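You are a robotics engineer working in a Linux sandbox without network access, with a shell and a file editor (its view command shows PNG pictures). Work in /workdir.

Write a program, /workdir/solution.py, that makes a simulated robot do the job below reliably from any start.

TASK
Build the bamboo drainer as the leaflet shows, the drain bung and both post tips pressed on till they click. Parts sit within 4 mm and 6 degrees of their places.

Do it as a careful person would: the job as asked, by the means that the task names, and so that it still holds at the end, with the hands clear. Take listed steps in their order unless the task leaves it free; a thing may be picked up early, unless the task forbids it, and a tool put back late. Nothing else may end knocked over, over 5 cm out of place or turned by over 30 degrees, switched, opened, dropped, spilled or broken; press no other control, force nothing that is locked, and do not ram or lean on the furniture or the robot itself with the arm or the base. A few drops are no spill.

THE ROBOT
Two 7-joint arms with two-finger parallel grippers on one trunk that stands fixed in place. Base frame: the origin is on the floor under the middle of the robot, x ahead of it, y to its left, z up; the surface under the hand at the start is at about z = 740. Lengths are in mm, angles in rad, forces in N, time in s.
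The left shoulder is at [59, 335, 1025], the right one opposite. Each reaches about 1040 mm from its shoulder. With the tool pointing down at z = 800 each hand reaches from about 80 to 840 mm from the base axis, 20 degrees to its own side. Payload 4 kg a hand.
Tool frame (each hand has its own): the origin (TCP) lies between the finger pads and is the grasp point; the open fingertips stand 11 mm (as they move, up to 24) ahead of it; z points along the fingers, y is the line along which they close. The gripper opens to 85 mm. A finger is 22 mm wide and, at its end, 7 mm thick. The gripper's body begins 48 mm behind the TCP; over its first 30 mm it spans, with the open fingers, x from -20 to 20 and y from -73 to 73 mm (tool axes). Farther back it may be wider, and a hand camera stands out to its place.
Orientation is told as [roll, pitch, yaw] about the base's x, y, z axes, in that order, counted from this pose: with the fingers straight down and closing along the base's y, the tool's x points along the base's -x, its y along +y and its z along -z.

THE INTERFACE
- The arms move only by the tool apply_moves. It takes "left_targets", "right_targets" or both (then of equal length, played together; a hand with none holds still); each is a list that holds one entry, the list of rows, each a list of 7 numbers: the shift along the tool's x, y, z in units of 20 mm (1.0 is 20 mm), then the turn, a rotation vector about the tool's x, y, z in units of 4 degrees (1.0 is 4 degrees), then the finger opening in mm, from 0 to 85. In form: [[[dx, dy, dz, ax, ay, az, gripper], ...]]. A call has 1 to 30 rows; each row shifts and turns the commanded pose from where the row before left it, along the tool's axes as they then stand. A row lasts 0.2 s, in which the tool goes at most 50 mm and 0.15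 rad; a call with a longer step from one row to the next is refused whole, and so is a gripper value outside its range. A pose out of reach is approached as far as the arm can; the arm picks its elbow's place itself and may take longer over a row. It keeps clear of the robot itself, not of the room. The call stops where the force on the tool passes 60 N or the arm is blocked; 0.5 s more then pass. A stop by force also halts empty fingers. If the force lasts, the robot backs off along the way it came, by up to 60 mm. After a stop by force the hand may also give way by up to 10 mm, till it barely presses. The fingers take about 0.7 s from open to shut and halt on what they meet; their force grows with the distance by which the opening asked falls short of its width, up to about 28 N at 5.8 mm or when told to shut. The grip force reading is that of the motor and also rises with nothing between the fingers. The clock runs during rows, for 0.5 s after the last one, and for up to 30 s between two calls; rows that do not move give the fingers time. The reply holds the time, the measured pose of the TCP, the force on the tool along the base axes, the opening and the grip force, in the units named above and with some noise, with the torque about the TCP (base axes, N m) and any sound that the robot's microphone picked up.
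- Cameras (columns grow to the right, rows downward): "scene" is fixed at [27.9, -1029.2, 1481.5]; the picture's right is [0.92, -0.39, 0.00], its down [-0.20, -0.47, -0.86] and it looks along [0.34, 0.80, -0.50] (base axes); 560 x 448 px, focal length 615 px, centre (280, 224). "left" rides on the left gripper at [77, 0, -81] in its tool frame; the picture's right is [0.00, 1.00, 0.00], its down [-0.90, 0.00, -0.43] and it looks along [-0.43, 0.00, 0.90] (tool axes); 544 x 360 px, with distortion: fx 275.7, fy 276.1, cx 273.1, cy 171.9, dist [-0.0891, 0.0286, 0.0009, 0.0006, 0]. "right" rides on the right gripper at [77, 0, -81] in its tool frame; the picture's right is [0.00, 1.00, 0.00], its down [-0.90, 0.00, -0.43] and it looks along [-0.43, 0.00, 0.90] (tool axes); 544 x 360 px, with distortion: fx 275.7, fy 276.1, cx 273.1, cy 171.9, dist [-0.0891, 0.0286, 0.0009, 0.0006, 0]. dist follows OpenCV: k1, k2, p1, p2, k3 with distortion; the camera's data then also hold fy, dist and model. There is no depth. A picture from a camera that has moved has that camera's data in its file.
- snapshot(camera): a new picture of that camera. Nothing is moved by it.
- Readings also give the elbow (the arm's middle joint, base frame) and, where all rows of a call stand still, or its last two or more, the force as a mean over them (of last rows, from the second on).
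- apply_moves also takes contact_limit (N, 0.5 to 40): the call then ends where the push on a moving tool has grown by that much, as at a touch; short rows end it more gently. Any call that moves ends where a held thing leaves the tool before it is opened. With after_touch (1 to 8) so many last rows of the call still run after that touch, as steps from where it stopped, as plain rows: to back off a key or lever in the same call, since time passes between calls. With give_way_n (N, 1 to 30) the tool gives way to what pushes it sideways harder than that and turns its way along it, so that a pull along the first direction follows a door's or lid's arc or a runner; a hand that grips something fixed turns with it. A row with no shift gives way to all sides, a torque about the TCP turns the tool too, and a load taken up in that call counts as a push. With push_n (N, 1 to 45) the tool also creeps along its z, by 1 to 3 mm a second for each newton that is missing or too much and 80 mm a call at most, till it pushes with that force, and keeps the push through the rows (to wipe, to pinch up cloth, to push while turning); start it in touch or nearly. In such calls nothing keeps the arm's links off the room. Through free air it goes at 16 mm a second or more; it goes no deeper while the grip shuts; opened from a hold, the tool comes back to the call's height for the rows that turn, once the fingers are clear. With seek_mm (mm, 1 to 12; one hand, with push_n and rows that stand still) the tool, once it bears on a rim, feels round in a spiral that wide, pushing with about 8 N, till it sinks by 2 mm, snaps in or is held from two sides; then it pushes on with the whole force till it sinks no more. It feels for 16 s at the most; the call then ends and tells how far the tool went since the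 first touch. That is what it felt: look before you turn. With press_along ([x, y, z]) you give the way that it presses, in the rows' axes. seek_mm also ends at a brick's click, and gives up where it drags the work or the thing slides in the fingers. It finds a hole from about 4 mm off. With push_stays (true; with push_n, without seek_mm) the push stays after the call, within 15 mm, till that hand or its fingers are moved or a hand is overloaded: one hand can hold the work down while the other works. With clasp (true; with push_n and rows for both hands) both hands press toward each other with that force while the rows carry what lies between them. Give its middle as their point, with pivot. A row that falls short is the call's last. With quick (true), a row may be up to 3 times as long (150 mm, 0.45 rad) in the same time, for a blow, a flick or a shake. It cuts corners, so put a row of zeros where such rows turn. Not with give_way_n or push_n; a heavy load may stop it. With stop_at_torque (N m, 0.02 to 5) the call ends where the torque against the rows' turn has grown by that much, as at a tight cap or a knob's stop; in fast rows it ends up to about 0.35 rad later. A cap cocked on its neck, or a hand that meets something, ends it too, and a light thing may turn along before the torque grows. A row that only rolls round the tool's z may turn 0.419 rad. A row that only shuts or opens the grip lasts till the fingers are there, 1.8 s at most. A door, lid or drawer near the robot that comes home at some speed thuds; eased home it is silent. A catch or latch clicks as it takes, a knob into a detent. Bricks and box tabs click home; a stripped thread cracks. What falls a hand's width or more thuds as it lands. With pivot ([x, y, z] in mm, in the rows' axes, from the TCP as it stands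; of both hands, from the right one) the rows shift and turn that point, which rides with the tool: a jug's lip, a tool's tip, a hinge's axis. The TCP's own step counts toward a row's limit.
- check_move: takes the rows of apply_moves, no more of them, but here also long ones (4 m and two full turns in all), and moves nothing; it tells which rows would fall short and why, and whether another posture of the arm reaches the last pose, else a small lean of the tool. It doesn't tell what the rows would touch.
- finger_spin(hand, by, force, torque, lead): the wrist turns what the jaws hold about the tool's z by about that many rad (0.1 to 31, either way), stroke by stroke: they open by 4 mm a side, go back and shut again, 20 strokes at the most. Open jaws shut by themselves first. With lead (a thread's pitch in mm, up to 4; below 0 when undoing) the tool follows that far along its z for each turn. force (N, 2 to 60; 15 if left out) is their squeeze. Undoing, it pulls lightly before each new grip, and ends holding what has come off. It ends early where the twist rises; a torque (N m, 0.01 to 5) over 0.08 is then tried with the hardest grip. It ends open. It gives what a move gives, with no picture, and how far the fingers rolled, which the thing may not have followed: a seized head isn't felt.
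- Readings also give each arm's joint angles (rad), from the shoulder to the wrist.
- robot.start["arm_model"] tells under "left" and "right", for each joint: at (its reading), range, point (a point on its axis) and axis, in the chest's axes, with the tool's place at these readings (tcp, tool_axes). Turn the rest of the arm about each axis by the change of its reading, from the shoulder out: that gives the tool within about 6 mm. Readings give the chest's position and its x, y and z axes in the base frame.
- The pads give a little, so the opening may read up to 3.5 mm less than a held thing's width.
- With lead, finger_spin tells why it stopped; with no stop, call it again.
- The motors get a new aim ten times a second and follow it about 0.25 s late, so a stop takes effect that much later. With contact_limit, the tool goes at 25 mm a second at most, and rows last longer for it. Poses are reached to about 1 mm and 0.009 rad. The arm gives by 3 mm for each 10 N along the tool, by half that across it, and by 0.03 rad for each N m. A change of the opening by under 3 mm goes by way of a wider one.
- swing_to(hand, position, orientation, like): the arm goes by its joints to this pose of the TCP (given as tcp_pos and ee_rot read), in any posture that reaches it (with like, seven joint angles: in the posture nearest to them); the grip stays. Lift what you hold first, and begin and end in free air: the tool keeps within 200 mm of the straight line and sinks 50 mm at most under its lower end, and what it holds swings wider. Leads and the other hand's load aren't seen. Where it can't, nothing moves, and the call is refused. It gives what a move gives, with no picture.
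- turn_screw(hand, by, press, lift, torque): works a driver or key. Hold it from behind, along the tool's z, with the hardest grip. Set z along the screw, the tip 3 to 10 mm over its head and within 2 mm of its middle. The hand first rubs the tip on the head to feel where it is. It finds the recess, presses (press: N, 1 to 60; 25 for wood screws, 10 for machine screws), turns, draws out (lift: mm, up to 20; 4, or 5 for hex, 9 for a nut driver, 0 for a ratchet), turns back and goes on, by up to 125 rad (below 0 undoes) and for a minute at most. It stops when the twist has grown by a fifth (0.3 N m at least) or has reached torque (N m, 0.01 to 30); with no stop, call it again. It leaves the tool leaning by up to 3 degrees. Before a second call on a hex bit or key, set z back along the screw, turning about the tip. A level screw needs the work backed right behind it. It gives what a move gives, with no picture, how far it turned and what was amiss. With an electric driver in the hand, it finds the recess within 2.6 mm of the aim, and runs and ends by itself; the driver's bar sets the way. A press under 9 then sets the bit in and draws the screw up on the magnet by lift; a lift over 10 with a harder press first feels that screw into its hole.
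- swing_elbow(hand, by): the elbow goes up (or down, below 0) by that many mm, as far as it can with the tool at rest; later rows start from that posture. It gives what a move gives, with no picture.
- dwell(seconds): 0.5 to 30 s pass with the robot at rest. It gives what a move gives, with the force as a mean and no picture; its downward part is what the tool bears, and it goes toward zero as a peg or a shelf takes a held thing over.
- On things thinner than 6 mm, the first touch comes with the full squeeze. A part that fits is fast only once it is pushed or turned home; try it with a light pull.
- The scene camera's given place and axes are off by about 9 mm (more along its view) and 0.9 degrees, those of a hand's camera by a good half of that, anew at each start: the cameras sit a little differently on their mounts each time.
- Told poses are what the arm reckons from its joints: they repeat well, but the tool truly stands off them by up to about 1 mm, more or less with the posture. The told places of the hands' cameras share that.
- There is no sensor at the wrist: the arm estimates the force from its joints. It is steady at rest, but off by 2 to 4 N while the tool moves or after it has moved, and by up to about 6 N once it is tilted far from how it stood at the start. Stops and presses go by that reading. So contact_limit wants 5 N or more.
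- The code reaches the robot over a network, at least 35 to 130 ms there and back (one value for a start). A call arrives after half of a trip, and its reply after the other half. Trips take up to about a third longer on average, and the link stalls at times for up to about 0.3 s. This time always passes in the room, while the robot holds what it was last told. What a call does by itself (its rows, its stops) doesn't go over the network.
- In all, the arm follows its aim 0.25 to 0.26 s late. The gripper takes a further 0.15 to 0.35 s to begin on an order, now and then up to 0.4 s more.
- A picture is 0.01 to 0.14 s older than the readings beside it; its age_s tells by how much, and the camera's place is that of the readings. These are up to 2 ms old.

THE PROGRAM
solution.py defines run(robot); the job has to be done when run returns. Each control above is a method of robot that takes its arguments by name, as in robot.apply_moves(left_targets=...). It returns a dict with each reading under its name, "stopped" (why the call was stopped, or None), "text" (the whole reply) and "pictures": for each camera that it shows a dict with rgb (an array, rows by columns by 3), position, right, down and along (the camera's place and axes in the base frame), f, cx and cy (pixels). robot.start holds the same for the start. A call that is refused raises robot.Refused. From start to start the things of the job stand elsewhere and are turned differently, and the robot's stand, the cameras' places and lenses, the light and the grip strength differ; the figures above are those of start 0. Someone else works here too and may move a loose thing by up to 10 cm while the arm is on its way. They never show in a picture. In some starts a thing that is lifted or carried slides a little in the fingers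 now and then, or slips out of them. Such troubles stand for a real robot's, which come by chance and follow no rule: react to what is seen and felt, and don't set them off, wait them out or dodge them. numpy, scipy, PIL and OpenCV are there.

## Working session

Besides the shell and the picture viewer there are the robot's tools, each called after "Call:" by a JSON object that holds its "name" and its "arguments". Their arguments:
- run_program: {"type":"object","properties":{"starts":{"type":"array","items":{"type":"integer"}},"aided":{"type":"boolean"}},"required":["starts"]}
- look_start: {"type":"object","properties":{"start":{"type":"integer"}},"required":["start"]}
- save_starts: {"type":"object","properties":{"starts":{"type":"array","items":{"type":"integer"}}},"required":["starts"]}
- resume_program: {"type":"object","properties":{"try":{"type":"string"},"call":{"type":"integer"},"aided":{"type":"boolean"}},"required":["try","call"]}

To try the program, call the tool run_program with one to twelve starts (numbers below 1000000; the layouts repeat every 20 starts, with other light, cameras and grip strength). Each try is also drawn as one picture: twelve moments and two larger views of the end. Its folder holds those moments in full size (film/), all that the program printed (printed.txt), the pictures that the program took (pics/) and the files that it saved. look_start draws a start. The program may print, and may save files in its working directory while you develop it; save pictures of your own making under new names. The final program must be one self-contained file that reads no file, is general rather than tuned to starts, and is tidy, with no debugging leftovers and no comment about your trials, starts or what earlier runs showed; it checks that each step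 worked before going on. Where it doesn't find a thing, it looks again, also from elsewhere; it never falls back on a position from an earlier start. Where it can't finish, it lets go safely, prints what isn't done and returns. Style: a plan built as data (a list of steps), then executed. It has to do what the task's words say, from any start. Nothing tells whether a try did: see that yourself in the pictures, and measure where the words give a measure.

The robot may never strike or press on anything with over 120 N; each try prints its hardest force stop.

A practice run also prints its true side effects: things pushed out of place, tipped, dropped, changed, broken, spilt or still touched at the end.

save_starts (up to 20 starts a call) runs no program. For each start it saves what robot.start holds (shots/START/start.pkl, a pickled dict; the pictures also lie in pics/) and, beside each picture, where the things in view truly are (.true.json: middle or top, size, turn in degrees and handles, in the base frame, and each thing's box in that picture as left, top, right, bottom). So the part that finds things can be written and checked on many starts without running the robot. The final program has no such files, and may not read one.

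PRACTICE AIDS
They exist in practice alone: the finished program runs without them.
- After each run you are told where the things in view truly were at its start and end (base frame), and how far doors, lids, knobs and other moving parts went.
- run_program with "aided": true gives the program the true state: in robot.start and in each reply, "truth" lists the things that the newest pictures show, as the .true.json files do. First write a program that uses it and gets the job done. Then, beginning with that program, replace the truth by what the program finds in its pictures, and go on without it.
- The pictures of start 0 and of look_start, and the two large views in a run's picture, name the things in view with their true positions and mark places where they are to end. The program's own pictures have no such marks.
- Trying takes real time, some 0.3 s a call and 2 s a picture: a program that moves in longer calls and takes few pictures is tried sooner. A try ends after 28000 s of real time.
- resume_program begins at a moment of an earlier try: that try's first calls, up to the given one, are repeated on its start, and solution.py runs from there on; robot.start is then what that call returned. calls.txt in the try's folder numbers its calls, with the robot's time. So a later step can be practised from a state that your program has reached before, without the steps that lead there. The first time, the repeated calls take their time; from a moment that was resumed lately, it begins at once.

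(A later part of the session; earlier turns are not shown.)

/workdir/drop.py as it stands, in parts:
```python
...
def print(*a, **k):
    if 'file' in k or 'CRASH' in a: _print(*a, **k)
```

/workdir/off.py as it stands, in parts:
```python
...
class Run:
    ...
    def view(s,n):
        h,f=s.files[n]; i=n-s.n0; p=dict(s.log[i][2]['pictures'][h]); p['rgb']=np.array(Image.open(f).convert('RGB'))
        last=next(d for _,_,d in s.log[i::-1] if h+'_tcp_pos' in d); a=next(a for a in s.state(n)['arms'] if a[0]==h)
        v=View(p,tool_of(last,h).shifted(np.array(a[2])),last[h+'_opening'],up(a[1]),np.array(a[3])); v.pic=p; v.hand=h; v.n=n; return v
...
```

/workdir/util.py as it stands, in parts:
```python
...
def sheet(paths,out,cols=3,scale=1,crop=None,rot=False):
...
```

```bash
cd /workdir && cat src/d_find.py
```

```text
# ---------------------------------------------------------------- finding things on the table

CELL = 3.0
AREA = np.stack(np.meshgrid(np.arange(150, 880, CELL), np.arange(-620, 620, CELL), [0.0], indexing="ij"), -1)[:, :, 0]
ON_TABLE = (5, 5, 0, 0, 0, 0.2)


def from_above(views, measure, heights):
    """A map of the table: the least that a measure is at these heights over each cell, as a mean of the views."""
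    total, count = 0.0, 0.3
    for view in views:
        image = measure(view).astype(np.float32)
        spots = [view.project(AREA + (TABLE + height) * Z) for height in heights]
        seen = np.all([view.shows(uv) for uv in spots], 0)
        total, count = total + seen * np.min([sample(image, uv) for uv in spots], 0), count + seen
    return (total / count).astype(np.float32)


def likely_places(layers, yaws, count, apart=24):
    """The poses at which a pattern fits best. Each of its layers is (map, points, weight)."""
    scores = []
    for yaw in yaws:
        scores.append(0)
        for chart, points, weight in layers:
            cells = np.round(level(0, 0, 0, yaw)(points)[:, :2] / CELL).astype(int)
            half = np.abs(cells).max()
            kernel = np.zeros((2 * half + 1, 2 * half + 1), np.float32)
            np.add.at(kernel, tuple((cells + half).T), weight / len(points))
            scores[-1] = scores[-1] + cv2.filter2D(chart, -1, kernel, borderType=cv2.BORDER_CONSTANT)
    best, which, found = np.max(scores, 0), np.argmax(scores, 0), []
    while len(found) < count and best.max() > 0.25:
        cell = np.unravel_index(best.argmax(), best.shape)
        found.append(level(*AREA[cell][:2], TABLE, yaws[which[cell]]))
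        best[np.linalg.norm(AREA - AREA[cell], axis=2) < apart] = 0
    return found


def rings(*radii):
    return lathe(*[(r, 0) for r in radii])


def frame_of(length, width):
    """Points along the sides of a rectangle."""
    return np.r_[box(np.linspace(-length / 2, length / 2, 15), (-width / 2, width / 2), [0]),
                 box((-length / 2, length / 2), np.linspace(-width / 2, width / 2, 9), [0])]


def guess_base(views):
    teal = from_above(views, lambda v: v.tone("teal"), [8])
    places = likely_places([(teal, frame_of(290, 190), 1), (teal, frame_of(310, 210), -1)], np.r_[0:180:2] * DEG, 1)
    return [[place, place @ level(0, 0, 0, np.pi)] for place in places]


def guess_rail(views):
    wood = from_above(views, lambda v: v.tone("wood") * np.clip(5 - v.tone("dark"), 0, 1), [22])
    holes = box(PEG_HOLES + STUD_HOLES, [0], [0])
    layers = [(wood, frame_of(186, 18), 1), (wood, frame_of(206, 48), -0.7), (wood, holes, -0.5)]
    return [[place] for place in likely_places(layers, np.r_[0:180:2] * DEG, 8, 22)]


def guess_tip(views):
    orange = from_above(views, lambda v: v.tone("orange"), [3, 18])
    return [[place] for place in likely_places([(orange, rings(3, 8), 1), (orange, rings(18), -1)], [0], 5)]


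def guess_bung(views):
    def black_spots(view):
        black = (view.tone("dark") > 4) & (np.ptp(view.rgb, axis=2) < 0.2 * view.rgb.max(2) + 8)
        black = cv2.morphologyEx(black.astype(np.uint8), cv2.MORPH_OPEN, np.ones((5, 5)))
        _, labels, sizes, _ = cv2.connectedComponentsWithStats(black)
        return sizes[labels, cv2.CC_STAT_AREA] < 1200

    black = from_above(views, black_spots, [10, 22])
    return [[place] for place in likely_places([(black, rings(3, 8), 2), (black, rings(22), -1.5)], [0], 14)]


def guess_cup(views):
    def edges(view):
        return np.clip(cv2.morphologyEx(view.tone("dark"), cv2.MORPH_GRADIENT, np.ones((3, 3))) / 2, 0, 1)

    rim = from_above(views, edges, [88])
    return [[place] for place in likely_places([(rim, rings(26.5), 1.5), (rim, rings(12, 18, 38), -1.5)], [0], 6)]


def guess_divider(views):
    teal = from_above(views, lambda v: v.tone("teal"), [5, 35, 70, 100])
    places = likely_places([(teal, rings(0, 5), 1), (teal, rings(34), -1)], [0], 3)
    return [[place @ level(0, 0, 0, yaw) for yaw in np.r_[0:90:10] * DEG] for place in places]


def guess_leaflet(views):
    green = from_above(views, lambda v: (v.rgb[..., 1] > v.rgb[..., 0]) & (v.tone("dark") > 2), [40])
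    places = likely_places([(green, frame_of(45, 92), 1), (green, frame_of(100, 120), -1)], [0], 5, 40)
    return [[place @ level(x, 0, 0, yaw) for yaw in np.r_[-12:13:3] * DEG for x in (-10, 10)] for place in places]


GUESSES = {"base": guess_base, "rail": guess_rail, "tip": guess_tip, "bung": guess_bung, "cup": guess_cup,
           "divider": guess_divider, "leaflet": guess_leaflet}


def distinct(kind, found):
    """Of finds (pose, quality), those that do not overlap a clearer one, the clearest first."""
    found = sorted(found, key=lambda hit: -hit[1])
    return [(pose, quality) for i, (pose, quality) in enumerate(found)
            if Clutter([other(bulk(kind)) for other, _ in found[:i]]).leaves_room(pose(bulk(kind)))]


def credible(kind, found, clutter, least):
    """The poses of those finds that are clear enough, and where no other thing is known to be."""
    dbg(" found", kind, *[(pose.p.round(), round(pose.tilt / DEG), round(float(quality), 2)) for pose, quality in found[:3]])  # dbg
    return [pose for pose, quality in found if quality > least and clutter.leaves_room(pose(bulk(kind)))]


def find_standing(kind, views, clutter=None):
    """The things of this kind that stand on the table, as (pose, quality), the clearest first."""
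    found = []
    for guesses in GUESSES[kind](views):
        tried = [best_of(views, SHAPES[kind], guess, around(guess, 9, 3), clutter) for guess in guesses]
        found.append(refine(views, SHAPES[kind], max(tried, key=lambda hit: hit[1])[0], ON_TABLE, None, clutter))
    return distinct(kind, found)


def find_rack(views, slots):
    """The poses that the rack may have, given the slots that are filled, as (pose, quality)."""
    def brownness(view):
        return view.rgb[..., 0] > np.maximum(1.15 * view.rgb[..., 1], 1.2 * view.rgb[..., 2])

    brown = from_above(views, brownness, [25])
    wood = cv2.blur(from_above(views, lambda v: v.tone("wood"), [35, 60, 88]), (3, 3))
    layers = [(brown, frame_of(238, 72), 1), (brown, frame_of(272, 104), -1)]
    layers += [(wood, [at], 0.1) for kind, at in slots if kind == "peg"]
    shape = SHAPES["rack"] + [(SHAPES[kind][0][0], [np.maximum(SHAPES[kind][0][1][0], (-9, -9, 20)) + at])
                              for kind, at in slots]
    found = []
    for place in likely_places(layers, np.r_[0:360:4] * DEG, 1):
        for guess in (place, place @ level(0, 0, 0, np.pi)):
            pose, _ = best_of(views, shape, guess, around(guess, 8, 2, np.r_[-3:4] * DEG))
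            found.append(refine(views, shape, pose, ON_TABLE))
    return sorted(found, key=lambda hit: -hit[1])


# ---------------------------------------------------------------- finding a part that fell

def middle(kind):
    return PARTS[kind].top / 2 * Z


def end_for_end(kind, pose):
    return pose @ Pose(2 * middle(kind), turn(np.pi * X))


def resting_poses(kind):
    """The poses that a part may come to rest in, with its middle over the origin."""
    body, fallen = np.concatenate(SHAPES[kind][0][1]) - middle(kind), FALLEN[kind]
    for tilt, slope, roll in product(fallen.tilts, fallen.slopes, (0, -30, 30) if PARTS[kind].period else [0]):
        angles = (0, tilt + roll, slope) if kind == "rail" else (45 + roll, tilt + slope, 0)
        if bool(slope) + bool(roll) <= (kind == "rail" or tilt % 180 > 0):
            axes = Rotation.from_euler("zxy", angles, degrees=True).as_matrix()
            resting = Pose(-axes @ middle(kind) - (body @ axes[2]).min() * Z, axes)
            turns = int(1.3 * np.abs(body).max()) if tilt % 180 or PARTS[kind].period else 1
            yield from (level(0, 0, 0, yaw) @ resting for yaw in np.linspace(0, 2 * np.pi, turns, endpoint=False))


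def alike(kind, a, b):
    """Whether a part points much the same way in two poses."""
    cosines = np.diag(a.R.T @ b.R)[0 if kind == "rail" else 2:]
    return (np.abs(cosines) if FALLEN[kind].reversible else cosines).min() > np.cos(12 / PARTS[kind].top)


def sweep(kind, views, place, reach, clutter):
    """Tries every resting pose in every cell around a place, on the table and on low things.

    Gives the poses and the cells, and for each pair of them the most evidence and the height that has it."""
    cell, margin, layer, lifts = 2.5, 44, 4.0, np.array([0, 1, 3, 5, 7])
    cells = 2 * round(reach / cell)
    line = cell * (np.arange(cells + 2 * margin) - cells / 2 - margin)
    origin, grid = np.r_[place[:2], TABLE], box(line, line, [0]).reshape(len(line), -1, 3)
    unexplained = {view: 1 - 0.45 * view.speckle(clutter.tree.data) for view in views}
    edges = lru_cache(None)(lambda view, tone, way: view.edges(tone, way * np.pi / 8) * unexplained[view])
    spots = lru_cache(None)(lambda view, height: view.project(origin + grid + height * layer * Z))

    @lru_cache(3000)
    def chart(view, tone, way, height):
        uv = spots(view, height)
        return (100 * sample(edges(view, tone, way), uv) * view.shows(uv)).astype(np.uint8)

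    poses, scores, heights = list(resting_poses(kind)), [], []
    for pose in poses:
        marks, totals = [], np.zeros((len(lifts), cells, cells), np.uint32)
        for view in views:
            points, normals, tones = outline(view, ANYWHERE[kind], pose.shifted(origin), spacing=4.0)
            ways = np.round(np.arctan2(normals[:, 1], normals[:, 0]) * 8 / np.pi).astype(int) % 16
            at = np.round(pose(points) / (cell, cell, layer)).astype(int) + (margin, margin, 0)
            marks += [(view, *mark) for mark in np.c_[tones, ways, at].tolist()]
        for total, lift in zip(totals, lifts.tolist()):
            for view, tone, way, i, j, height in marks:
                total += chart(view, tone, way, height + lift)[i:i + cells, j:j + cells]
        scores.append(totals.max(0).ravel().astype(np.float32) / (len(marks) + 5))
        heights.append((layer * lifts).astype(np.uint8)[totals.argmax(0).ravel()])
    return poses, origin + grid[margin:-margin, margin:-margin].reshape(-1, 3), np.array(scores), np.array(heights)


def guess_fallen(kind, views, place, reach, clutter):
    """The likeliest poses of a part around a place: for each of a few spots, several ways to lie there."""
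    poses, cells, scores, heights = sweep(kind, views, place, reach, clutter)
    best = scores.max(0)
    for _ in range(max(reach // 25, 1)):
        near, guesses = np.flatnonzero(np.linalg.norm(cells - cells[best.argmax()], axis=1) < 16), []
        for i in np.argsort(-scores[:, near].max(1))[:40]:
            at = near[scores[i, near].argmax()]
            if len(guesses) < 6 and scores[i, at] > 0.7 * best.max():
                guess = poses[i].shifted(cells[at] + heights[i, at] * Z)
                guesses += [guess] * (not any(alike(kind, guess, other) for other in guesses))
        best[near] = 0
        yield guesses


def rests(kind, pose, clutter):
    """Whether a part in this pose lies on the table, on the base's floor or on a known thing."""
    cloud = pose(bulk(kind))
    bed = cloud[:, 2].min() - TABLE
    return bed > -4 and (bed < FLOOR + 4 or clutter.gaps(cloud, 5).min() < 5)


def fit_fallen(kind, views, pose, clutter):
    """Fits a part that may lie anyhow, as (pose, quality, weight of the evidence). Holes tell its ends apart."""
    shape = ANYWHERE[kind]
    for widths in ((5, 4), (3, 2, 1.5)):
        pose, _ = refine(views, shape, pose, (4, 4, 4, 0.2, 0.2, 0.2), Pose(pose(middle(kind))), clutter, widths)
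    if FALLEN[kind].reversible and pose.tilt > np.pi / 2:
        pose = end_for_end(kind, pose)
    if pose.tilt < min(10 * DEG, 2.5 / bulk(kind)[:, 0].max()):
        upright = level(*pose(middle(kind)) - middle(kind), pose.yaw)
        pose, _ = refine(views, shape, upright, (3, 3, 3, 0, 0, 0.1), None, clutter)
    matches = [match for match in (Match(view, shape, pose, 1.5, clutter) for view in views) if len(match.points)]
    if not matches or not rests(kind, pose, clutter):
        return pose, 0.0, -np.inf
    hits = np.concatenate([match.hits(pose) * (1 - match.borrowed(clutter) / 2) for match in matches])
    dark = np.concatenate([match.tones for match in matches]) == TONES.index("dark")
    return pose, hits.mean(), (hits - 0.6) @ (1 + 2 * dark)


def find_fallen(kind, views, place, reach, clutter):
    """The things of this kind that lie or stand around a place, as (pose, quality), the clearest first."""
    found = []
    for guesses in filter(None, guess_fallen(kind, views, place, reach, clutter)):
        best = max((fit_fallen(kind, views, guess, clutter) for guess in guesses), key=lambda fit: fit[2])
        flipped = fit_fallen(kind, views, end_for_end(kind, best[0]), clutter)
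        found.append(max(best, flipped, key=lambda fit: fit[2])[:2])
    return distinct(kind, found)


# ---------------------------------------------------------------- a part in the fingers

IN_FINGERS = (0.6, 0.5, 0.5, 0.004, 0.015, 0.02)
PADS = Pose(10 * Z)


def fit_held(views, kind, guess):
    """Fits a part in the tool frame. Only its two ends tell of a slide, so the worse of them gives the quality."""
    pose, _ = refine(views, HELD[kind], guess, IN_FINGERS, PADS)
    matches = [Match(view, HELD[kind], pose, 1.5) for view in views]
    hits = np.concatenate([match.hits(pose) for match in matches])
    down = np.concatenate([match.normals[:, 1] for match in matches])
    return pose, min(hits[end].sum() / (end.sum() + 1) for end in (down > 0.5, down < -0.5))


def fit_slid(views, kind, guess, way, pivot):
    """Fits a part that may have slid along a way and tipped about a pivot, in the tool frame."""
    slides = np.array(list(product(np.r_[-14:28:0.4], np.r_[-20:20:0.5])))
    poses = [nudged(guess, np.r_[shift * way, tip * DEG * Y], pivot) for shift, tip in slides]
    scores = np.min([support([view], HELD[kind], guess, poses, spacing=1.5, ends=0.5) for view in views], 0)
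    slid = fit_held(views, kind, poses[(scores - 0.008 * np.abs(slides).sum(1)).argmax()])
    still = fit_held(views, kind, guess)
    return slid if slid[1] > still[1] + 0.2 else still


# ---------------------------------------------------------------- where a camera sits on its hand

def pad_faces(opening):
    tip = reach_of_fingers(opening) + 0.7
    rim = [(11.2, tip - 38.7), (11.2, tip - 4), (10, tip - 1.2), (7.2, tip)]
    return [("dark", [np.array([(s * x, side * (opening / 2 + 0.3), z) for x, z in rim for s in (-1, 1)])])
            for side in (-1, 1)]


def mount_from_pads(views, mount, shifts, play):
    """The camera's mount, shifted so that the finger pads lie where the pictures show them."""
    views = [view.in_tool_frame() for view in views]
    for view in views:
        view.camera, view.fingers = mount, np.zeros_like(view.fingers)
    pads = pad_faces(views[0].opening)
    shift, _ = best_of(views, pads, Pose(), [Pose(mount.R @ shift) for shift in shifts])
    return mount.shifted(-refine(views, pads, shift, play)[0].p)


def rough_mount(views, mount):
    across, along = np.arange(-14.4, 14.5, 1.2), np.arange(-24, 24.1, 2)
    return mount_from_pads(views, mount, product(across, across, along), (3, 3, 3, 0, 0, 0))


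def calibrate(views, things, mount):
    """Fits the camera's mount together with the poses of things on the table, given as (shape, pose)."""
    shapes, poses = zip(*things)
    for search, width in ((20 * (len(things) == 1), 4.0), (0, 3.0), (0, 2.0), (0, 1.5)):
        marks = [(i, Match(view, shapes[i], best_of([view], shapes[i], pose, around(pose, search, 2))[0], width))
                 for view in remounted(views, mount) for i, pose in enumerate(poses)]

        def unpack(x):
            return (Pose(mount.p + (x[0], x[1], 0), mount.R @ turn(x[3:6] / 100)),
                    [level(*(pose.p + (dx, dy, x[2])), pose.yaw + yaw / 100)
                     for pose, (dx, dy, yaw) in zip(poses, x[6:].reshape(-1, 3))])

        def residuals(x):
            seat, moved = unpack(x)
            return np.concatenate([m.misses(moved[i], m.view.tool @ seat) * m.clear for i, m in marks] + [x / 20])

        fit = least_squares(residuals, np.zeros(6 + 3 * len(poses)), loss="soft_l1" if search else "cauchy",
                            f_scale=width / 4, max_nfev=20)
        mount, poses = unpack(fit.x)
    raised = mount_from_pads(views[::2], mount, [(0, 0, 0)], (0, 0, 3, 0, 0, 0))
    return raised, [pose.shifted((mount.p - raised.p) * Z) for pose in poses]
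```

```bash
cd /workdir && cat src/e_arm.py src/f_plan.py
```

```text
# ---------------------------------------------------------------- the arms

DOWN = np.diag([-1.0, 1.0, -1.0])
TOUCH = 7.0
UPPER_ARM, FOREARM, HAND = 420.0, 314.0, 310.0
ELBOW_UP = [-0.6, 0.2, 0.0, 1.5, 0.0, 1.4, 2.55]


class Trouble(Exception):
    """Something did not go as it should."""


def facing(yaw, lean=0.0):
    """The axes of a tool that points down, leaning about the line along which it closes."""
    return turn(yaw * Z) @ turn(lean * Y) @ DOWN


class Arm:
    def __init__(self, robot, name):
        self.robot, self.name, self.reply = robot, name, robot.start
        self.side = 1 if name == "left" else -1
        self.shoulder = np.add(robot.start["chest position"], robot.start["arm_model"][name]["point"][1])
        self.offset = np.zeros(3)
        self.asked, self.clicks, self.shunned = 85.0, 0, []
        picture = robot.start["pictures"][name]
        axes = np.array([picture[axis] for axis in ("right", "down", "along")]).T
        self.mount = self.pose.inverse() @ Pose(picture["position"], Rotation.from_matrix(axes).as_matrix())
        self.cast = colour_cast(picture["rgb"])

    def reading(self, name):
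        return np.array(self.reply[f"{self.name}_{name}"], float)

    @property
    def pose(self):
        axes = Rotation.from_euler("xyz", self.reading("ee_rot")).as_matrix() @ DOWN
        return Pose(self.reading("tcp_pos") + self.offset, axes)

    @property
    def opening(self):
        return float(self.reading("opening"))

    @property
    def tangled(self):
        joints = self.reading("joint angles")
        return np.abs(joints[[0, 2, 4]]).max() > 2.0 or joints[1] < -0.5

    def wrist(self, pose):
        return pose(-HAND * Z) - self.shoulder

    def bearing(self, pose):
        return np.arctan2(*self.wrist(pose)[1::-1])

    def middle_yaw(self, pose):
        """The tool's yaw at which the last joint is in the middle of its range."""
        return self.bearing(pose) + self.side * 160 * DEG

    def angles(self, pose, last_joint=0.0):
        """Roll, pitch and yaw, with as many full turns in the yaw as fit the last joint."""
        roll, pitch, yaw = Rotation.from_matrix(pose.R @ DOWN).as_euler("xyz")
        near = self.middle_yaw(pose) - self.side * last_joint
        return np.array([roll, pitch, near + wrap(yaw - near)])

    def strain(self, pose):
        """How awkward a pose is with the elbow up: under 1 is easy, over 10 is at the arm's limits."""
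        wrist, slant = self.wrist(pose), 180 - pose.tilt / DEG
        span = np.linalg.norm(wrist)
        dip = np.arccos(np.clip((span ** 2 + FOREARM ** 2 - UPPER_ARM ** 2) / (2 * span * FOREARM), -1, 1))
        forearm = turn(self.bearing(pose) * Z) @ turn((dip - np.arcsin(wrist[2] / span)) * Y)
        ahead, _, up = forearm.T @ pose.R[:, 2]
        twist = self.side * (self.angles(pose)[2] - self.middle_yaw(pose)) / DEG
        beyond = [max(285 - span, span - 690) / 12,
                  (abs(twist) + 0.8 * max(slant - 21, 0) - 150) / 7,
                  max(np.arccos(ahead) / DEG - 98, 15 - np.arctan2(-up, ahead) / DEG) / 5,
                  (slant - 35) / 14,
                  (max(-self.side * pose.p[1], -self.side * (wrist + self.shoulder)[1]) - 170) / 30,
                  (150 - wrist[0]) / 15]
        failed = any(flat(pose.p - bad.p) < 25 and np.abs(pose.R - bad.R).max() < 0.3 for bad in self.shunned)
        return (np.maximum(beyond, 0) ** 2).sum() + abs(twist + 100) / 150 + 8 * failed

    def nearest(self, pose):
        """A pose, shifted in the level plane by as much as it takes to be within reach."""
        wrist = self.wrist(pose)
        least, most = np.sqrt(np.maximum(np.square([255, 726]) - wrist[2] ** 2, 0))
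        return pose.shifted(unit(wrist * (1, 1, 0)) * (np.clip(flat(wrist), least, most) - flat(wrist)))

    def way(self, goal, pace):
        """The poses from here to a goal, this far apart at most. A leaning tool stands up before it turns."""
        start, last_joint = self.pose, self.reading("joint angles")[6]
        begin, end = np.r_[start.p, self.angles(start, last_joint)], np.r_[goal.p, self.angles(goal)]
        corners, way = [begin, end], []
        if min(start.tilt, goal.tilt) < 155 * DEG and abs(end[5] - begin[5]) > 20 * DEG:
            corners[1:1] = np.multiply(corners, (1, 1, 1, 0, 0, 1))
        for a, b in zip(corners, corners[1:]):
            count = 1 + int(max(np.linalg.norm((b - a)[:3]) / pace, np.abs(b - a)[3:].sum() / 0.14))
            way += [Pose(at[:3], Rotation.from_euler("xyz", at[3:]).as_matrix() @ DOWN)
                    for at in np.linspace(a, b, count, endpoint=False)]
        return [start, *(map(self.nearest, way[1:]) if pace > 10 else way[1:]), goal]

    def play(self, rows, **options):
        """Sends rows of shifts and turns; gives the reason of a stop, if there was one."""
        rows = [[*map(float, row), self.asked] for row in rows]
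        for first in range(0, len(rows), 30):
            try:
                self.reply = self.robot.apply_moves(**{f"{self.name}_targets": [rows[first:first + 30]]}, **options)
            except self.robot.Refused as why:
                raise Trouble(f"a move was refused ({why})") from why
            self.clicks += bool(re.search(r"heard:.*(snap|click)", self.reply["text"]))
            if extra(self.reply): dbg("   reply:", extra(self.reply))  # dbg
            if "left the tool" in (self.reply["stopped"] or ""):
                raise Trouble("the part slipped out of the fingers")
            if self.reply["stopped"]:
                return self.reply["stopped"]
        return None

    def move(self, goal, pace=40.0, **options):
        way = self.way(goal, pace)
        steps = [here.inverse() @ there for here, there in zip(way, way[1:])]
        rows = [np.r_[step.p / 20, Rotation.from_matrix(step.R).as_rotvec() / (4 * DEG)] for step in steps]
        return self.play(rows, **options)

    def go(self, goal, pace=40.0, **options):
        """Moves through what should be free air."""
        stop = self.move(goal, pace, **options)
        if stop or np.linalg.norm(self.pose.p - goal.p) > 15:
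            self.shunned.append(goal)
            raise Trouble(f"the {self.name} hand did not arrive ({(stop or 'out of reach').split(';')[0]})")

    def swing(self, goal):
        """Goes by the joints to a pose at the side, with the elbow up and the joints far from their ends."""
        try:
            self.reply = self.robot.swing_to(hand=self.name, position=(goal.p - self.offset).tolist(),
                                             orientation=wrap(self.angles(goal)).tolist(), like=ELBOW_UP)
        except self.robot.Refused as why:
            raise Trouble(f"a swing was refused ({why})") from why
        dbg("SWING", self.name, self.reading("joint angles"), extra(self.reply))  # dbg

    def grip(self, opening):
        self.asked = float(min(opening, 85))
        self.play([np.zeros(6)] * 2)

    def press(self, force, **options):
        """Pushes down for a moment and eases off again; tells whether the tool was felt to sink in."""
        along = [float(value) for value in self.pose.R.T @ -Z]
        stop = self.play([np.zeros(6)] * 8, push_n=force, press_along=along, **options)
        dbg("   pressed", self.pose.p, self.reading("contact_force"))  # dbg
        self.ease()
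        return "sank" in (stop or "")

    def ease(self):
        """Takes back the arm's spring, till the tool hardly presses down."""
        for _ in range(4):
            push = self.reading("contact_force")[2]
            if push < 5:
                break
            self.move(self.pose.shifted(0.5 * push * Z), 5)

    def rise(self, by, ceiling=np.inf):
        self.go(self.pose.raised(min(self.pose.p[2] + by, ceiling)), 10)

    def look(self):
        picture = self.robot.snapshot(camera=self.name)["pictures"][self.name]
        return View(picture, self.pose, self.opening, self.mount, self.cast)


# ---------------------------------------------------------------- the plan

@dataclass(frozen=True)
class Step:
    """Set a part of this kind on its host, with its foot at this place in the host's frame."""
    name: str
    kind: str
    host: str
    seat: tuple


RAILS = ["cup-side rail", "other rail"]
PLAN = [
    Step("drain bung", "bung", "base", (*DRAIN, FLOOR)),
    *[Step(rail, "rail", "base", (*at, FLOOR)) for rail, at in zip(RAILS, RAIL_SEATS)],
    *[Step(f"peg {i} of the {rail}", "peg", rail, (x, 0, 0)) for rail in RAILS for i, x in enumerate(PEG_HOLES, 1)],
    Step("cup", "cup", "base", (*RING, FLOOR)),
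    Step("divider", "divider", "cup", (0, 0, 4)),
    *[Step(f"post {i}", "post", "base", (*at, FLOOR)) for i, at in enumerate(SOCKETS, 1)],
    *[Step(f"tip of post {i}", "tip", f"post {i}", (0, 0, 113)) for i in (1, 2)],
]


# ---------------------------------------------------------------- choosing how to hold a part

def opening_for(width):
    return min(width + 11, 85)


@lru_cache(None)
def hand_body(opening):
    """Points that fill the fingers, and points that fill the palm, the wrist and the camera."""
    rest = [box((-20, 20), (-38, 38), (-78, -48)), lathe((42, -78), (48, -190), (48, -HAND)),
            box((35, 108), (-24, 24), (-115, -68))]
    return filled(finger_pieces(opening), 8.0), filled(rest, 14.0)


def lowest_finger(tool, width):
    return min(tool(np.concatenate(finger_pieces(opening)))[:, 2].min() for opening in (width, opening_for(width)))


def crowding(tool, width, clutter):
    """How little room the hand has around a thing of this width: 0 is plenty, 30 is a touch."""
    fingers, rest = map(tool, hand_body(opening_for(width)))
    rooms = clutter.gaps(fingers, 15).min() / 15, min(clutter.gaps(rest, 26).min(), rest[:, 2].min() - TABLE) / 26
    return sum(30 * (1 - room) ** 3 for room in rooms)


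def easiest(arm, options, grips, width, clutter, limit, watch=None):
    """Of these poses of a part, the one that suits some grips best and leaves some points in sight, as (cost, pose)."""
    strains = [max(arm.strain((option @ grip).shifted(rise * Z)) for grip in grips for rise in (0, 110))
               for option in options]
    best = (limit, options[0])
    for i in np.argsort(strains):
        if strains[i] < best[0]:
            tools = [options[i] @ grip for grip in grips]
            hidden = 0 if watch is None else clutter.hides(tools[0](arm.mount.p) + 40 * Z, watch).mean()
            cost = strains[i] + max(crowding(tool, width, clutter) for tool in tools) + 2 * hidden
            best = min(best, (cost, options[i]), key=lambda option: option[0])
    return best


def easiest_turn(arm, kind, pose, grasp, clutter, limit=np.inf):
    """Of the poses in which a part looks the same, the one that suits this grasp best, as (cost, pose)."""
    part = PARTS[kind]
    options = [pose @ level(0, 0, 0, yaw) for yaw in np.arange(0, 6.28, part.period or 15 * DEG)]
    return easiest(arm, options, [grasp], part.width, clutter, limit, pose(circle(8, part.depth + 8, n=6)))


def easiest_spot(arm, kind, axes, grasp, width, spots, clutter, limit=np.inf):
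    """Where to put a part down that has these axes, but for its yaw, as (cost, pose).

    One that is put down lying needs room for the hand to take it again, leaning over its top."""
    pose, grips = Pose(R=axes), [grasp]
    bottom = min(pose(bulk(kind))[:, 2].min(), lowest_finger(pose @ grasp, width) - 1.5)
    pose = pose.shifted(-np.r_[pose(middle(kind))[:2], bottom])
    if crowding((pose @ grasp).shifted((TABLE + FLOOR) * Z), width, Clutter([])) > limit:
        return limit, pose
    if pose.tilt > 45 * DEG and kind != "rail":
        leaning = Pose(pose(PARTS[kind].top * Z), facing(np.arctan2(axes[1, 2], axes[0, 2]), 50 * DEG))
        grips.append(pose.inverse() @ leaning @ Pose(-20 * Z))
    options = [level(*spot, yaw) @ pose for spot in spots for yaw in np.r_[0:360:30] * DEG]
    roomy = [option for option in options if clutter.gaps(option(bulk(kind)[::23]), 8).min() == 8]
    return easiest(arm, roomy or options, grips, width, clutter, limit)


def grasps(kind):
    """The ways to hold an upright part, as (cost, the tool's pose in the part's frame), the plainest first."""
    part, found = PARTS[kind], []
    height = (part.low + part.top) / 2
    twists = np.r_[0:90:15] * DEG if kind == "divider" else [np.pi / 2 * (kind != "rail")]
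    offsets = (0, -20, 20, -40, 40, -60, 60) if kind == "rail" else [0]
    for lean, twist, offset, lift in product(np.r_[-21:22:7] * DEG, twists, offsets, (0, 6)):
        pads = Pose((offset, 0, height + lift + 9 * abs(lean)), facing(twist, lean))
        tool = pads @ Pose((0, 0, height - part.low - reach_of_fingers(part.width)))
        found.append((12 * abs(lean) + abs(offset) / 30 + lift, tool))
    return sorted(found, key=lambda grasp: grasp[0])


def choose_grasp(arms, kind, pose, seat, clutter):
    """The arm and the tool's pose with which a part is best taken from its pose to its seat."""
    lowest, choice = np.inf, None
    for (cost, grasp), arm in product(grasps(kind), arms):
        cost += 0.3 * arms.index(arm)
        if cost < lowest:
            taking, turned = easiest_turn(arm, kind, pose, grasp, clutter, lowest - cost)
            cost += taking + easiest_turn(arm, kind, seat, grasp, clutter, lowest - cost - taking + 0.01)[0]
            if cost < lowest:
                lowest, choice = cost, (arm, turned @ grasp)
    dbg("  grasp", kind, choice[0].name, lowest, choice[1].p, choice[0].angles(choice[1]) / DEG)  # dbg
    return choice


def side_grasps(kind, pose):
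    """The ways to close the fingers across a fallen part, as (cost, the tool's pose)."""
    fallen, bed = FALLEN[kind], max(pose(bulk(kind))[:, 2].min(), TABLE)
    length, across = Z, unit(np.cross(Z, pose.R[:, 2]))
    if kind == "rail":
        length, across = X, min(pose.R.T[1:], key=lambda axis: abs(axis[2]))
    pinches = [(line, fallen.bite) for line in (circle(1, 0, n=8)[:4] if pose.tilt > 165 * DEG else [across])]
    if kind == "tip" and abs(pose.R[2, 2]) < 0.2:
        pinches.append((np.cross(across, Z), -4))       # by its flat ends
    for (line, bite), side, lean, hold in product(pinches, (-1, 1), np.r_[-60:61:7.5] * DEG, fallen.holds):
        ahead = unit(np.cross(Z, side * line))
        axes = np.c_[ahead, side * line, np.cross(ahead, side * line)] @ turn(lean * Y)
        pads = Pose(pose(hold * length + middle(kind) * (1 - length)), axes)
        tool = pads @ Pose((bite - reach_of_fingers(fallen.width)) * Z)
        lift = max(bed + 1.5 - lowest_finger(tool, fallen.width), 0)
        yield abs(hold - fallen.holds[0]) / 10, tool.shifted(lift * Z)


def turnings(kind, pose, tool):
    """The axes that a fallen part in this grasp may be put down with, as (cost, axes): upright, or on the way there."""
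    fallen, tilt = FALLEN[kind], pose.tilt / DEG
    if tilt > 165:
        hinge, goals = tool.R[:, 1], [(0, 100), (0, 260), (15, 180)]
    else:
        stays = min(fallen.tilts, key=lambda rest: abs(rest - tilt))
        hinge, goals = unit(np.cross(pose.R[:, 2], Z)), [(0, 0), (2, min(fallen.settles, tilt)), (15, stays)]
    return [(cost, turn((tilt - goal) * DEG * hinge) @ pose.R) for cost, goal in goals]


def easiest_turning(takings, kind, width, spots, clutter):
    """Of ways to take a part, as (cost, arm, its pose, the tool's pose), the one to put it down best with.

    Gives that arm and those poses, and the tool's pose for putting the part down."""
    plans = [(cost + more, arm, pose, tool, axes)
             for cost, arm, pose, tool in takings for more, axes in turnings(kind, pose, tool)]
    lowest, choice = np.inf, None
    for cost, arm, pose, tool, axes in sorted(plans, key=lambda plan: plan[0]):
        grasp = pose.inverse() @ tool
        if cost < lowest - 1 and (Pose(R=axes) @ grasp).tilt > 112 * DEG:
            putting, goal = easiest_spot(arm, kind, axes, grasp, width, spots, clutter, lowest - cost + 0.01)
            if cost + putting < lowest:
                lowest, choice = cost + putting, (arm, pose, tool, goal @ grasp)
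    if not choice:
        raise Trouble(f"there is no way to put the {kind} down")
    dbg("  turning", kind, choice[0].name, lowest, *[x for t in choice[2:] for x in (t.p.round(), (choice[0].angles(t) / DEG).round())])  # dbg
    return choice


def choose_turning(arms, kind, lying, spots, clutter):
    """How to take a fallen part so that it can be brought nearer to upright, as (arm, its pose, the tool's pose)."""
    width, takings = FALLEN[kind].width, []
    for pose in [lying, end_for_end(kind, lying)][:1 + FALLEN[kind].reversible]:
        for cost, tool in side_grasps(kind, pose):
            cost += crowding(tool, width, clutter)
            takings += [(cost + max(arm.strain(tool), arm.strain(tool.shifted(80 * Z))), arm, pose, tool)
                        for arm in arms]
    return easiest_turning(takings, kind, width, spots, clutter)[:3]
```

```bash
cd /workdir && ls runs/022_start30 runs/022_start30/film; W=220 ./lg 022_start30 268 445 'travel\|checkp' | head -80; cat t_find3.py off.py
```

```text
runs/022_start30:
calls.pkl
calls.txt
film
film.png
log.txt
notes.pkl
pics
printed.txt
solution.py

runs/022_start30/film:
00_0s.png
01_25s.png
02_103s.png
03_130s.png
04_185s.png
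05_234s.png
06_326s.png
07_425s.png
08_589s.png
09_750s.png
10_985s.png
11_1039s.png
269 shut 12.0 36.8 miss [0.49 0.4 -0.1] force [0.6 -0.1 0.7]
272 reply: heard: thud | row 9: the held thing left the tool; the commanded pose is now the measured one
272 TROUBLE the part slipped out of the fingers
273 SEARCH peg [470.86 -11.37 865.6]
274 reply: heard: thud
279 found peg (([473., -62., 749.]), 90, 1.0) (([578., -89., 751.]), 90, 1.0) (([458., -163., 749.]), 89, 1.0)
285 found peg (([581., -77., 750.]), 89, 1.0) (([472., -60., 758.]), 88, 0.97) (([582., -77., 749.]), 87, 0.96)
291 fallen peg q 0.27 d [0. 0. 0.] [0. 0. 0.] at [689.1 -82.9 763.3]
291 found peg (([689., -83., 763.]), 79, 0.27)
297 found peg (([471., -73., 750.]), 90, 1.0) (([473., -63., 749.]), 90, 0.96)
299 SWING right [-0.62 0.2 0.01 1.52 -0. 1.42 2.55] 
305 found peg (([608., 289., 753.]), 63, 0.34) (([613., 240., 746.]), 78, 0.31) (([516., 278., 763.]), 90, 0.0)
311 fallen peg q 0.0 d [0. 0. 0.] [0. 0. 0.] at [607. 286.1 752.8]
311 found peg (([607., 286., 753.]), 45, 0.0)
318 found peg (([568., -175., 748.]), 85, 0.91) (([689., -244., 768.]), 90, 0.35)
324 fallen peg q 0.36 d [0. 0. 0.] [0. 0. 0.] at [688.1 -244.1 770.]
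324 found peg (([688., -244., 770.]), 90, 0.36)
331 found peg (([336., 174., 744.]), 0, 0.89) (([521., 235., 745.]), 84, 0.26) (([199., 343., 741.]), 41, 0.19)
338 found peg (([473., -71., 746.]), 88, 1.0) (([244., -28., 738.]), 89, 0.0)
344 found peg (([703., -148., 761.]), 88, 0.57) (([698., -175., 762.]), 53, 0.29) (([363., -386., 740.]), 39, 0.13)
350 found peg (([244., -487., 738.]), 90, 0.0) (([244., -363., 738.]), 90, 0.0)
350 TROUBLE the peg was not found again
352 SEARCH peg [470.86 -11.37 865.6]
359 found peg (([582., -77., 747.]), 89, 1.0) (([579., -91., 748.]), 90, 1.0) (([458., -164., 747.]), 90, 1.0)
365 found peg (([579., -88., 750.]), 88, 1.0) (([486., 31., 753.]), 85, 0.97) (([594., 13., 750.]), 89, 0.97)
371 found peg (([474., -61., 747.]), 89, 1.0) (([458., -163., 748.]), 90, 1.0)
378 found peg (([608., 293., 748.]), 63, 0.34) (([523., 240., 746.]), 90, 0.32) (([515., 279., 764.]), 90, 0.0)
384 fallen peg q 0.24 d [0. 0. 0.] [0. 0. 0.] at [600.5 284.2 744.7]
384 found peg (([600., 284., 745.]), 46, 0.24)
391 found peg (([576., -164., 744.]), 0, 0.93) (([568., -175., 748.]), 81, 0.62) (([696., -244., 767.]), 90, 0.53)
398 found peg (([335., 174., 745.]), 0, 0.91) (([566., 293., 747.]), 52, 0.38) (([520., 286., 743.]), 89, 0.27)
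404 fallen peg q 0.36 d [0. 0. 0.] [0. 0. 0.] at [516.7 200.1 751.4]
404 found peg (([517., 200., 751.]), 89, 0.36)
411 found peg (([472., -74., 746.]), 90, 1.0) (([245., -43., 740.]), 50, 0.28)
417 found peg (([704., -240., 757.]), 85, 0.86) (([698., -175., 762.]), 52, 0.38) (([434., -299., 750.]), 42, 0.08)
424 fallen peg q 0.43 d [0. 0. 0.] [0. 0. 0.] at [694. -243.7 762.8]
424 found peg (([694., -244., 763.]), 88, 0.43)
430 fallen peg q 0.21 d [-0. 0. 0.] [0. 0. 0.] at [693.7 -243.5 763.]
430 found peg (([694., -243., 763.]), 87, 0.21)
436 found peg (([244., -484., 737.]), 90, 0.0) (([244., -363., 737.]), 90, 0.0)
436 TROUBLE the peg was not found again
"""t_find3.py RUN KIND x y reach n1 n2 ...: find_fallen on the three views that end at these calls"""
from off import *
import sys
r=Run(sys.argv[1]); kind=sys.argv[2]; place=np.r_[float(sys.argv[3]),float(sys.argv[4]),740]; reach=int(sys.argv[5]); ims=[]
for n in map(int,sys.argv[6:]):
    vs=[r.view(m) for m in sorted(r.files) if m<=n][-3:] if 0 else [r.view(m) for m in [m for m in sorted(r.files) if m<=n][-3:]]
    x=[x for x in r.notes if x['n']<=n][-1]; T=r.things(x)
    me=[t for t,l in zip(T,x['state']['lost']) if l] or [min((t for t in T if t.kind==kind),key=lambda t:np.linalg.norm(t.pose.p-up(x['before']).p))]
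    cl=Clutter([t.cloud for t in T if t not in me]); t=time.time()
    F=find_fallen(kind,vs,place,reach,cl)
    print(n,'%.0fs'%(time.time()-t),*[(p.p.round().tolist(),round(p.tilt/DEG),round(float(q),2),int(cl.leaves_room(p(bulk(kind))))) for p,q in F[:3]])
    if F: ims+=[draw(v,[(ANYWHERE[kind],F[0][0])],2,300) for v in vs]
sheet(ims,'tmp/a.png',6)
"""offline helpers: exec src, rebuild views from a run"""
import glob as _g, pickle, json, time
from util import sheet
def dbg(*a):
    with np.printoptions(precision=2, suppress=True, linewidth=200): print(*[round(float(x),2) if isinstance(x,(float,np.floating)) else x for x in a])
for _f in sorted(_g.glob('/workdir/src/*.py')): exec(compile(open(_f).read(),_f,'exec'))
from PIL import Image
np.set_printoptions(suppress=True,linewidth=200,precision=2)
_R0=np.diag([-1.,1,-1])
M0=Pose((77,0,-81.6),np.array([[0,1,0],[-.90245,0,-.4308],[-.4308,0,.90245]]).T)
def tool_of(d,h): return Pose(d[h+'_tcp_pos'],Rotation.from_euler('xyz',d[h+'_ee_rot']).as_matrix()@_R0)
def run_views(run,hand,mount=None,only=None):
    log=pickle.load(open(f'runs/{run}/calls.pkl','rb')); files=sorted(_g.glob(f'runs/{run}/pics/*_{hand}.png'),key=lambda f:int(f.split('/')[-1].split('_')[0])); out=[];k=0;cast=None
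    for i,(n,kw,d) in enumerate(log):
        if 't' in d and hand+'_tcp_pos' in d: last=d
        if hand in d['pictures']:
            f=files[k];k+=1
            if only is not None and i not in only and cast is not None: continue
            p=dict(d['pictures'][hand]);p['rgb']=np.array(Image.open(f).convert('RGB'))
            if cast is None: cast=colour_cast(p['rgb'])
            if only is not None and i not in only: continue
            v=View(p,tool_of(last,hand),last[hand+'_opening'],mount or M0,cast);v.pic=p;v.call=i;v.file=f;out.append(v)
    return out
def truth(s):
    seen={}
    for cam in ['scene','right','left']:
        for t in json.load(open(f'shots/{s%20}/pics/000_{cam}.true.json'))['things']: seen[(t['name'],tuple(t['centre']))]=t
    out={}
    for t in seen.values(): out.setdefault(t['name'].split()[-1],[]).append(level(*t['centre'][:2],t['foot_top_z'][0],t['yaw']*DEG))
    return out
def draw(v,items,k=3,crop=None,fingers=False):
    im=cv2.resize(v.pic['rgb'],None,fx=k,fy=k,interpolation=cv2.INTER_CUBIC);allp=[]
    for shape,pose in items:
        m=Match(v,SHAPES[shape] if isinstance(shape,str) else shape,pose,1.5)
        if not len(m.points): continue
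        uv=v.project(pose(m.points));allp.append(uv)
        for q,h in zip(uv,m.hits(pose)): cv2.circle(im,tuple(np.round((q+.5)*k-.5).astype(int).tolist()),1 if k>1 else 0,(0,255,0) if h>.5 else (255,0,255),-1)
    if fingers: cv2.drawContours(im,cv2.findContours(cv2.resize(v.fingers,None,fx=k,fy=k,interpolation=0),1,2)[0],-1,(255,255,0),1)
    if crop and not allp: im=cv2.resize(im,(crop,crop))
    if crop and allp:
        a=np.concatenate(allp);c=((a.min(0)+a.max(0))/2*k); im=cv2.getRectSubPix(im,(crop,crop),tuple(c.tolist()))
    return im

def up(t): return Pose(t[0],np.array(t[1]))
def note(*a,**k): pass
class Run:
    def __init__(s,run):
        s.dir=_g.glob(f'/workdir/runs/{run}')[0]; s.log=pickle.load(open(s.dir+'/calls.pkl','rb')); N=pickle.load(open(s.dir+'/notes.pkl','rb')); s.notes=N['notes']; s.n0=N['n0']; s.cps=N['cps']; s.files={}
        for h in ('left','right'):
            fs=sorted(_g.glob(f'{s.dir}/pics/*_{h}.png'),key=lambda f:int(f.split('/')[-1].split('_')[0]))
            cs=[i+s.n0 for i,(n,k,d) in enumerate(s.log) if n=='snapshot' and k['camera']==h]
            fs=[f for f in fs if not f.split('/')[-1].startswith('000')]
            s.files.update({c:(h,f) for c,f in zip(cs[::-1],fs[::-1])})
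    def state(s,n):
        c=[x['state'] for x in s.notes if x['n']<=n]; return c[-1] if c else (s.notes[0]['state'] if s.notes else list(s.cps.values())[0])
    def view(s,n):
        h,f=s.files[n]; i=n-s.n0; p=dict(s.log[i][2]['pictures'][h]); p['rgb']=np.array(Image.open(f).convert('RGB'))
        last=next(d for _,_,d in s.log[i::-1] if h+'_tcp_pos' in d); a=next(a for a in s.state(n)['arms'] if a[0]==h)
        v=View(p,tool_of(last,h).shifted(np.array(a[2])),last[h+'_opening'],up(a[1]),np.array(a[3])); v.pic=p; v.hand=h; v.n=n; return v
    def things(s,x):
        st=x['state']; v=s.view(max(n for n in s.files if n<=x['n'])); T=[Thing(k,up(p)) for k,p,h in st['things']]
        for t,(k,p,h) in zip(T,st['things']): t.host=None if h is None else T[h] if isinstance(h,int) else Thing('arm',v.tool)
        return T
    def show(s,sel,out='tmp/a.png',k=2,crop=400,cols=4):
        ims=[]
        for x in s.notes:
            if sel(x) and x['n'] in s.files:
                im=draw(s.view(x['n']),[(x['kind'],up(x['pose']))],k,crop); cv2.putText(im,f"{x['n']} {x['what']} {x['kind']} {x['q']:.2f}",(3,14),0,.5,(255,255,0),1); ims.append(im)
        if out: sheet(ims,out,cols)
        return ims
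def views008(s):
    F=pickle.load(open('/workdir/tmp/found.pkl','rb')); out=[]
    for h in ('right','left'):
        vs=run_views(f'008_start{s}',h)[1:]
        for v,(tp,tR,cp,cR) in zip(vs,F[s][1][h]): v.tool=Pose(tp,tR); v.remount(v.tool.inverse()@Pose(cp,cR))
        out+=vs[:len(vs)-4]
    return out
def survey_views(r):
    n0=min(r.cps); out=[]
    for h in ('left','right'): out+=[r.view(n) for n in [n for n in sorted(r.files) if n<=n0 and r.files[n][0]==h][:6]]
    return out
```

View /workdir/runs/022_start30/film.png

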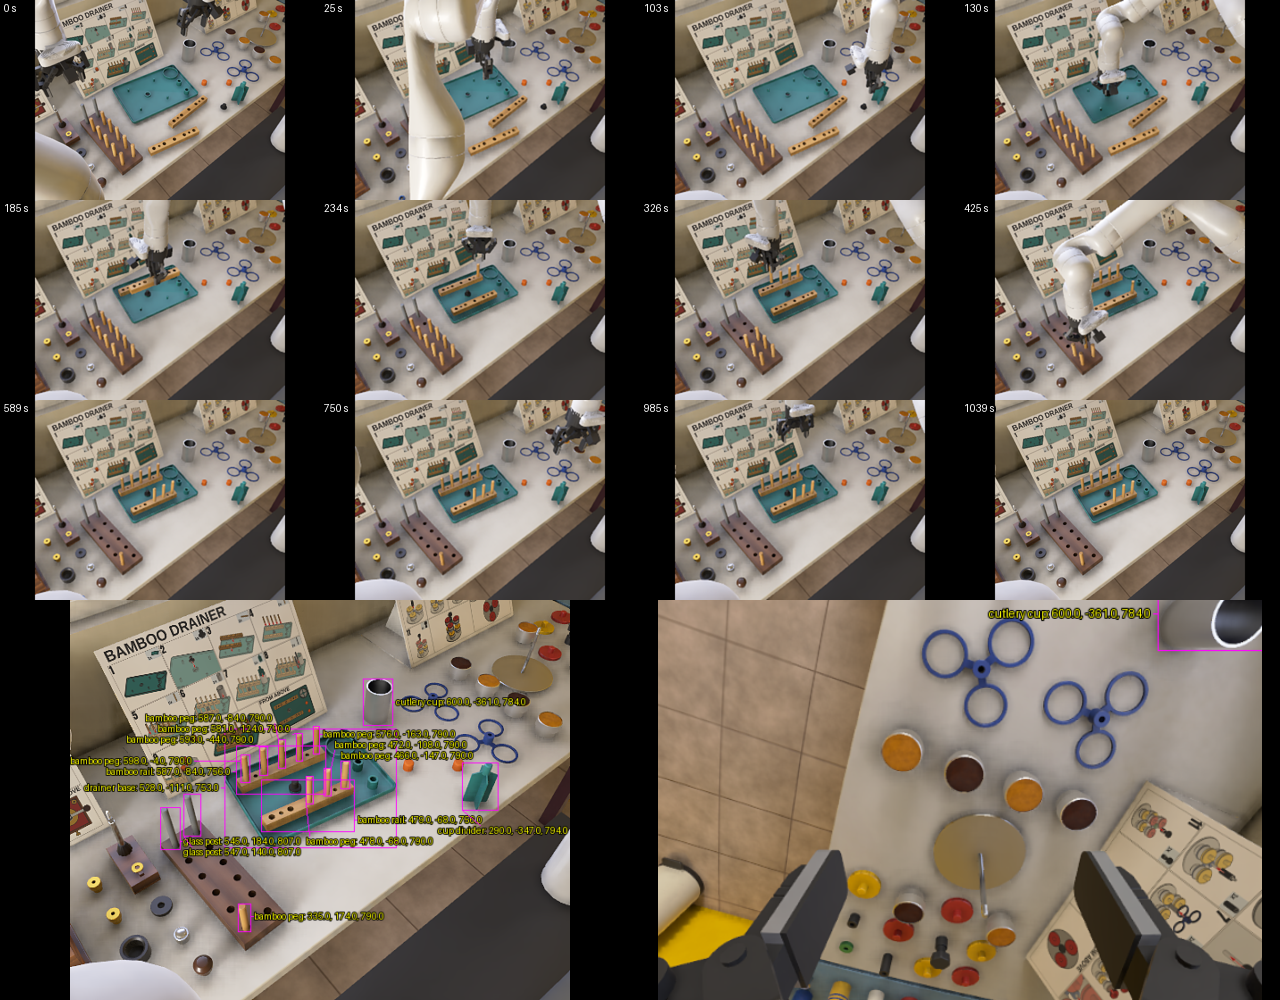

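```bash
cd /workdir && cat runs/022_start30/printed.txt | tail; sed -n 268,282p runs/022_start30/calls.txt | cut -c1-200; cat > q.py <<'E'
from off import *
r=Run('022_start30')
ns=[n for n in sorted(r.files) if 266<=n<=298]
print(ns)
ims=[]
for n in ns[:12]:
    im=r.view(n).pic['rgb'].copy(); cv2.putText(im,str(n),(3,14),0,.5,(255,255,0),1); ims.append(im)
sheet(ims,'tmp/a.png',3)
E
python q.py
```

```text
peg 4 of the other rail: the part slipped out of the fingers
peg 4 of the other rail: the peg was not found again
peg 4 of the other rail: the peg was not found again
Stopped: the peg 4 of the other rail could not be fitted. Not done: peg 4 of the other rail, peg 5 of the other rail, cup, divider, post 1, post 2, tip of post 1, tip of post 2.
268 497.9 s apply_moves
269 499.4 s apply_moves
270 500.8 s apply_moves
271 502.1 s apply_moves
272 504.6 s apply_moves
273 505.4 s apply_moves
274 507.7 s apply_moves
275 507.9 s snapshot
276 511.1 s apply_moves
277 511.2 s snapshot
278 514.9 s apply_moves
279 515.0 s snapshot
280 528.7 s apply_moves
281 528.9 s snapshot
282 532.1 s apply_moves
[266, 275, 277, 279, 281, 283, 285, 287, 289, 291, 293, 295, 297]
```

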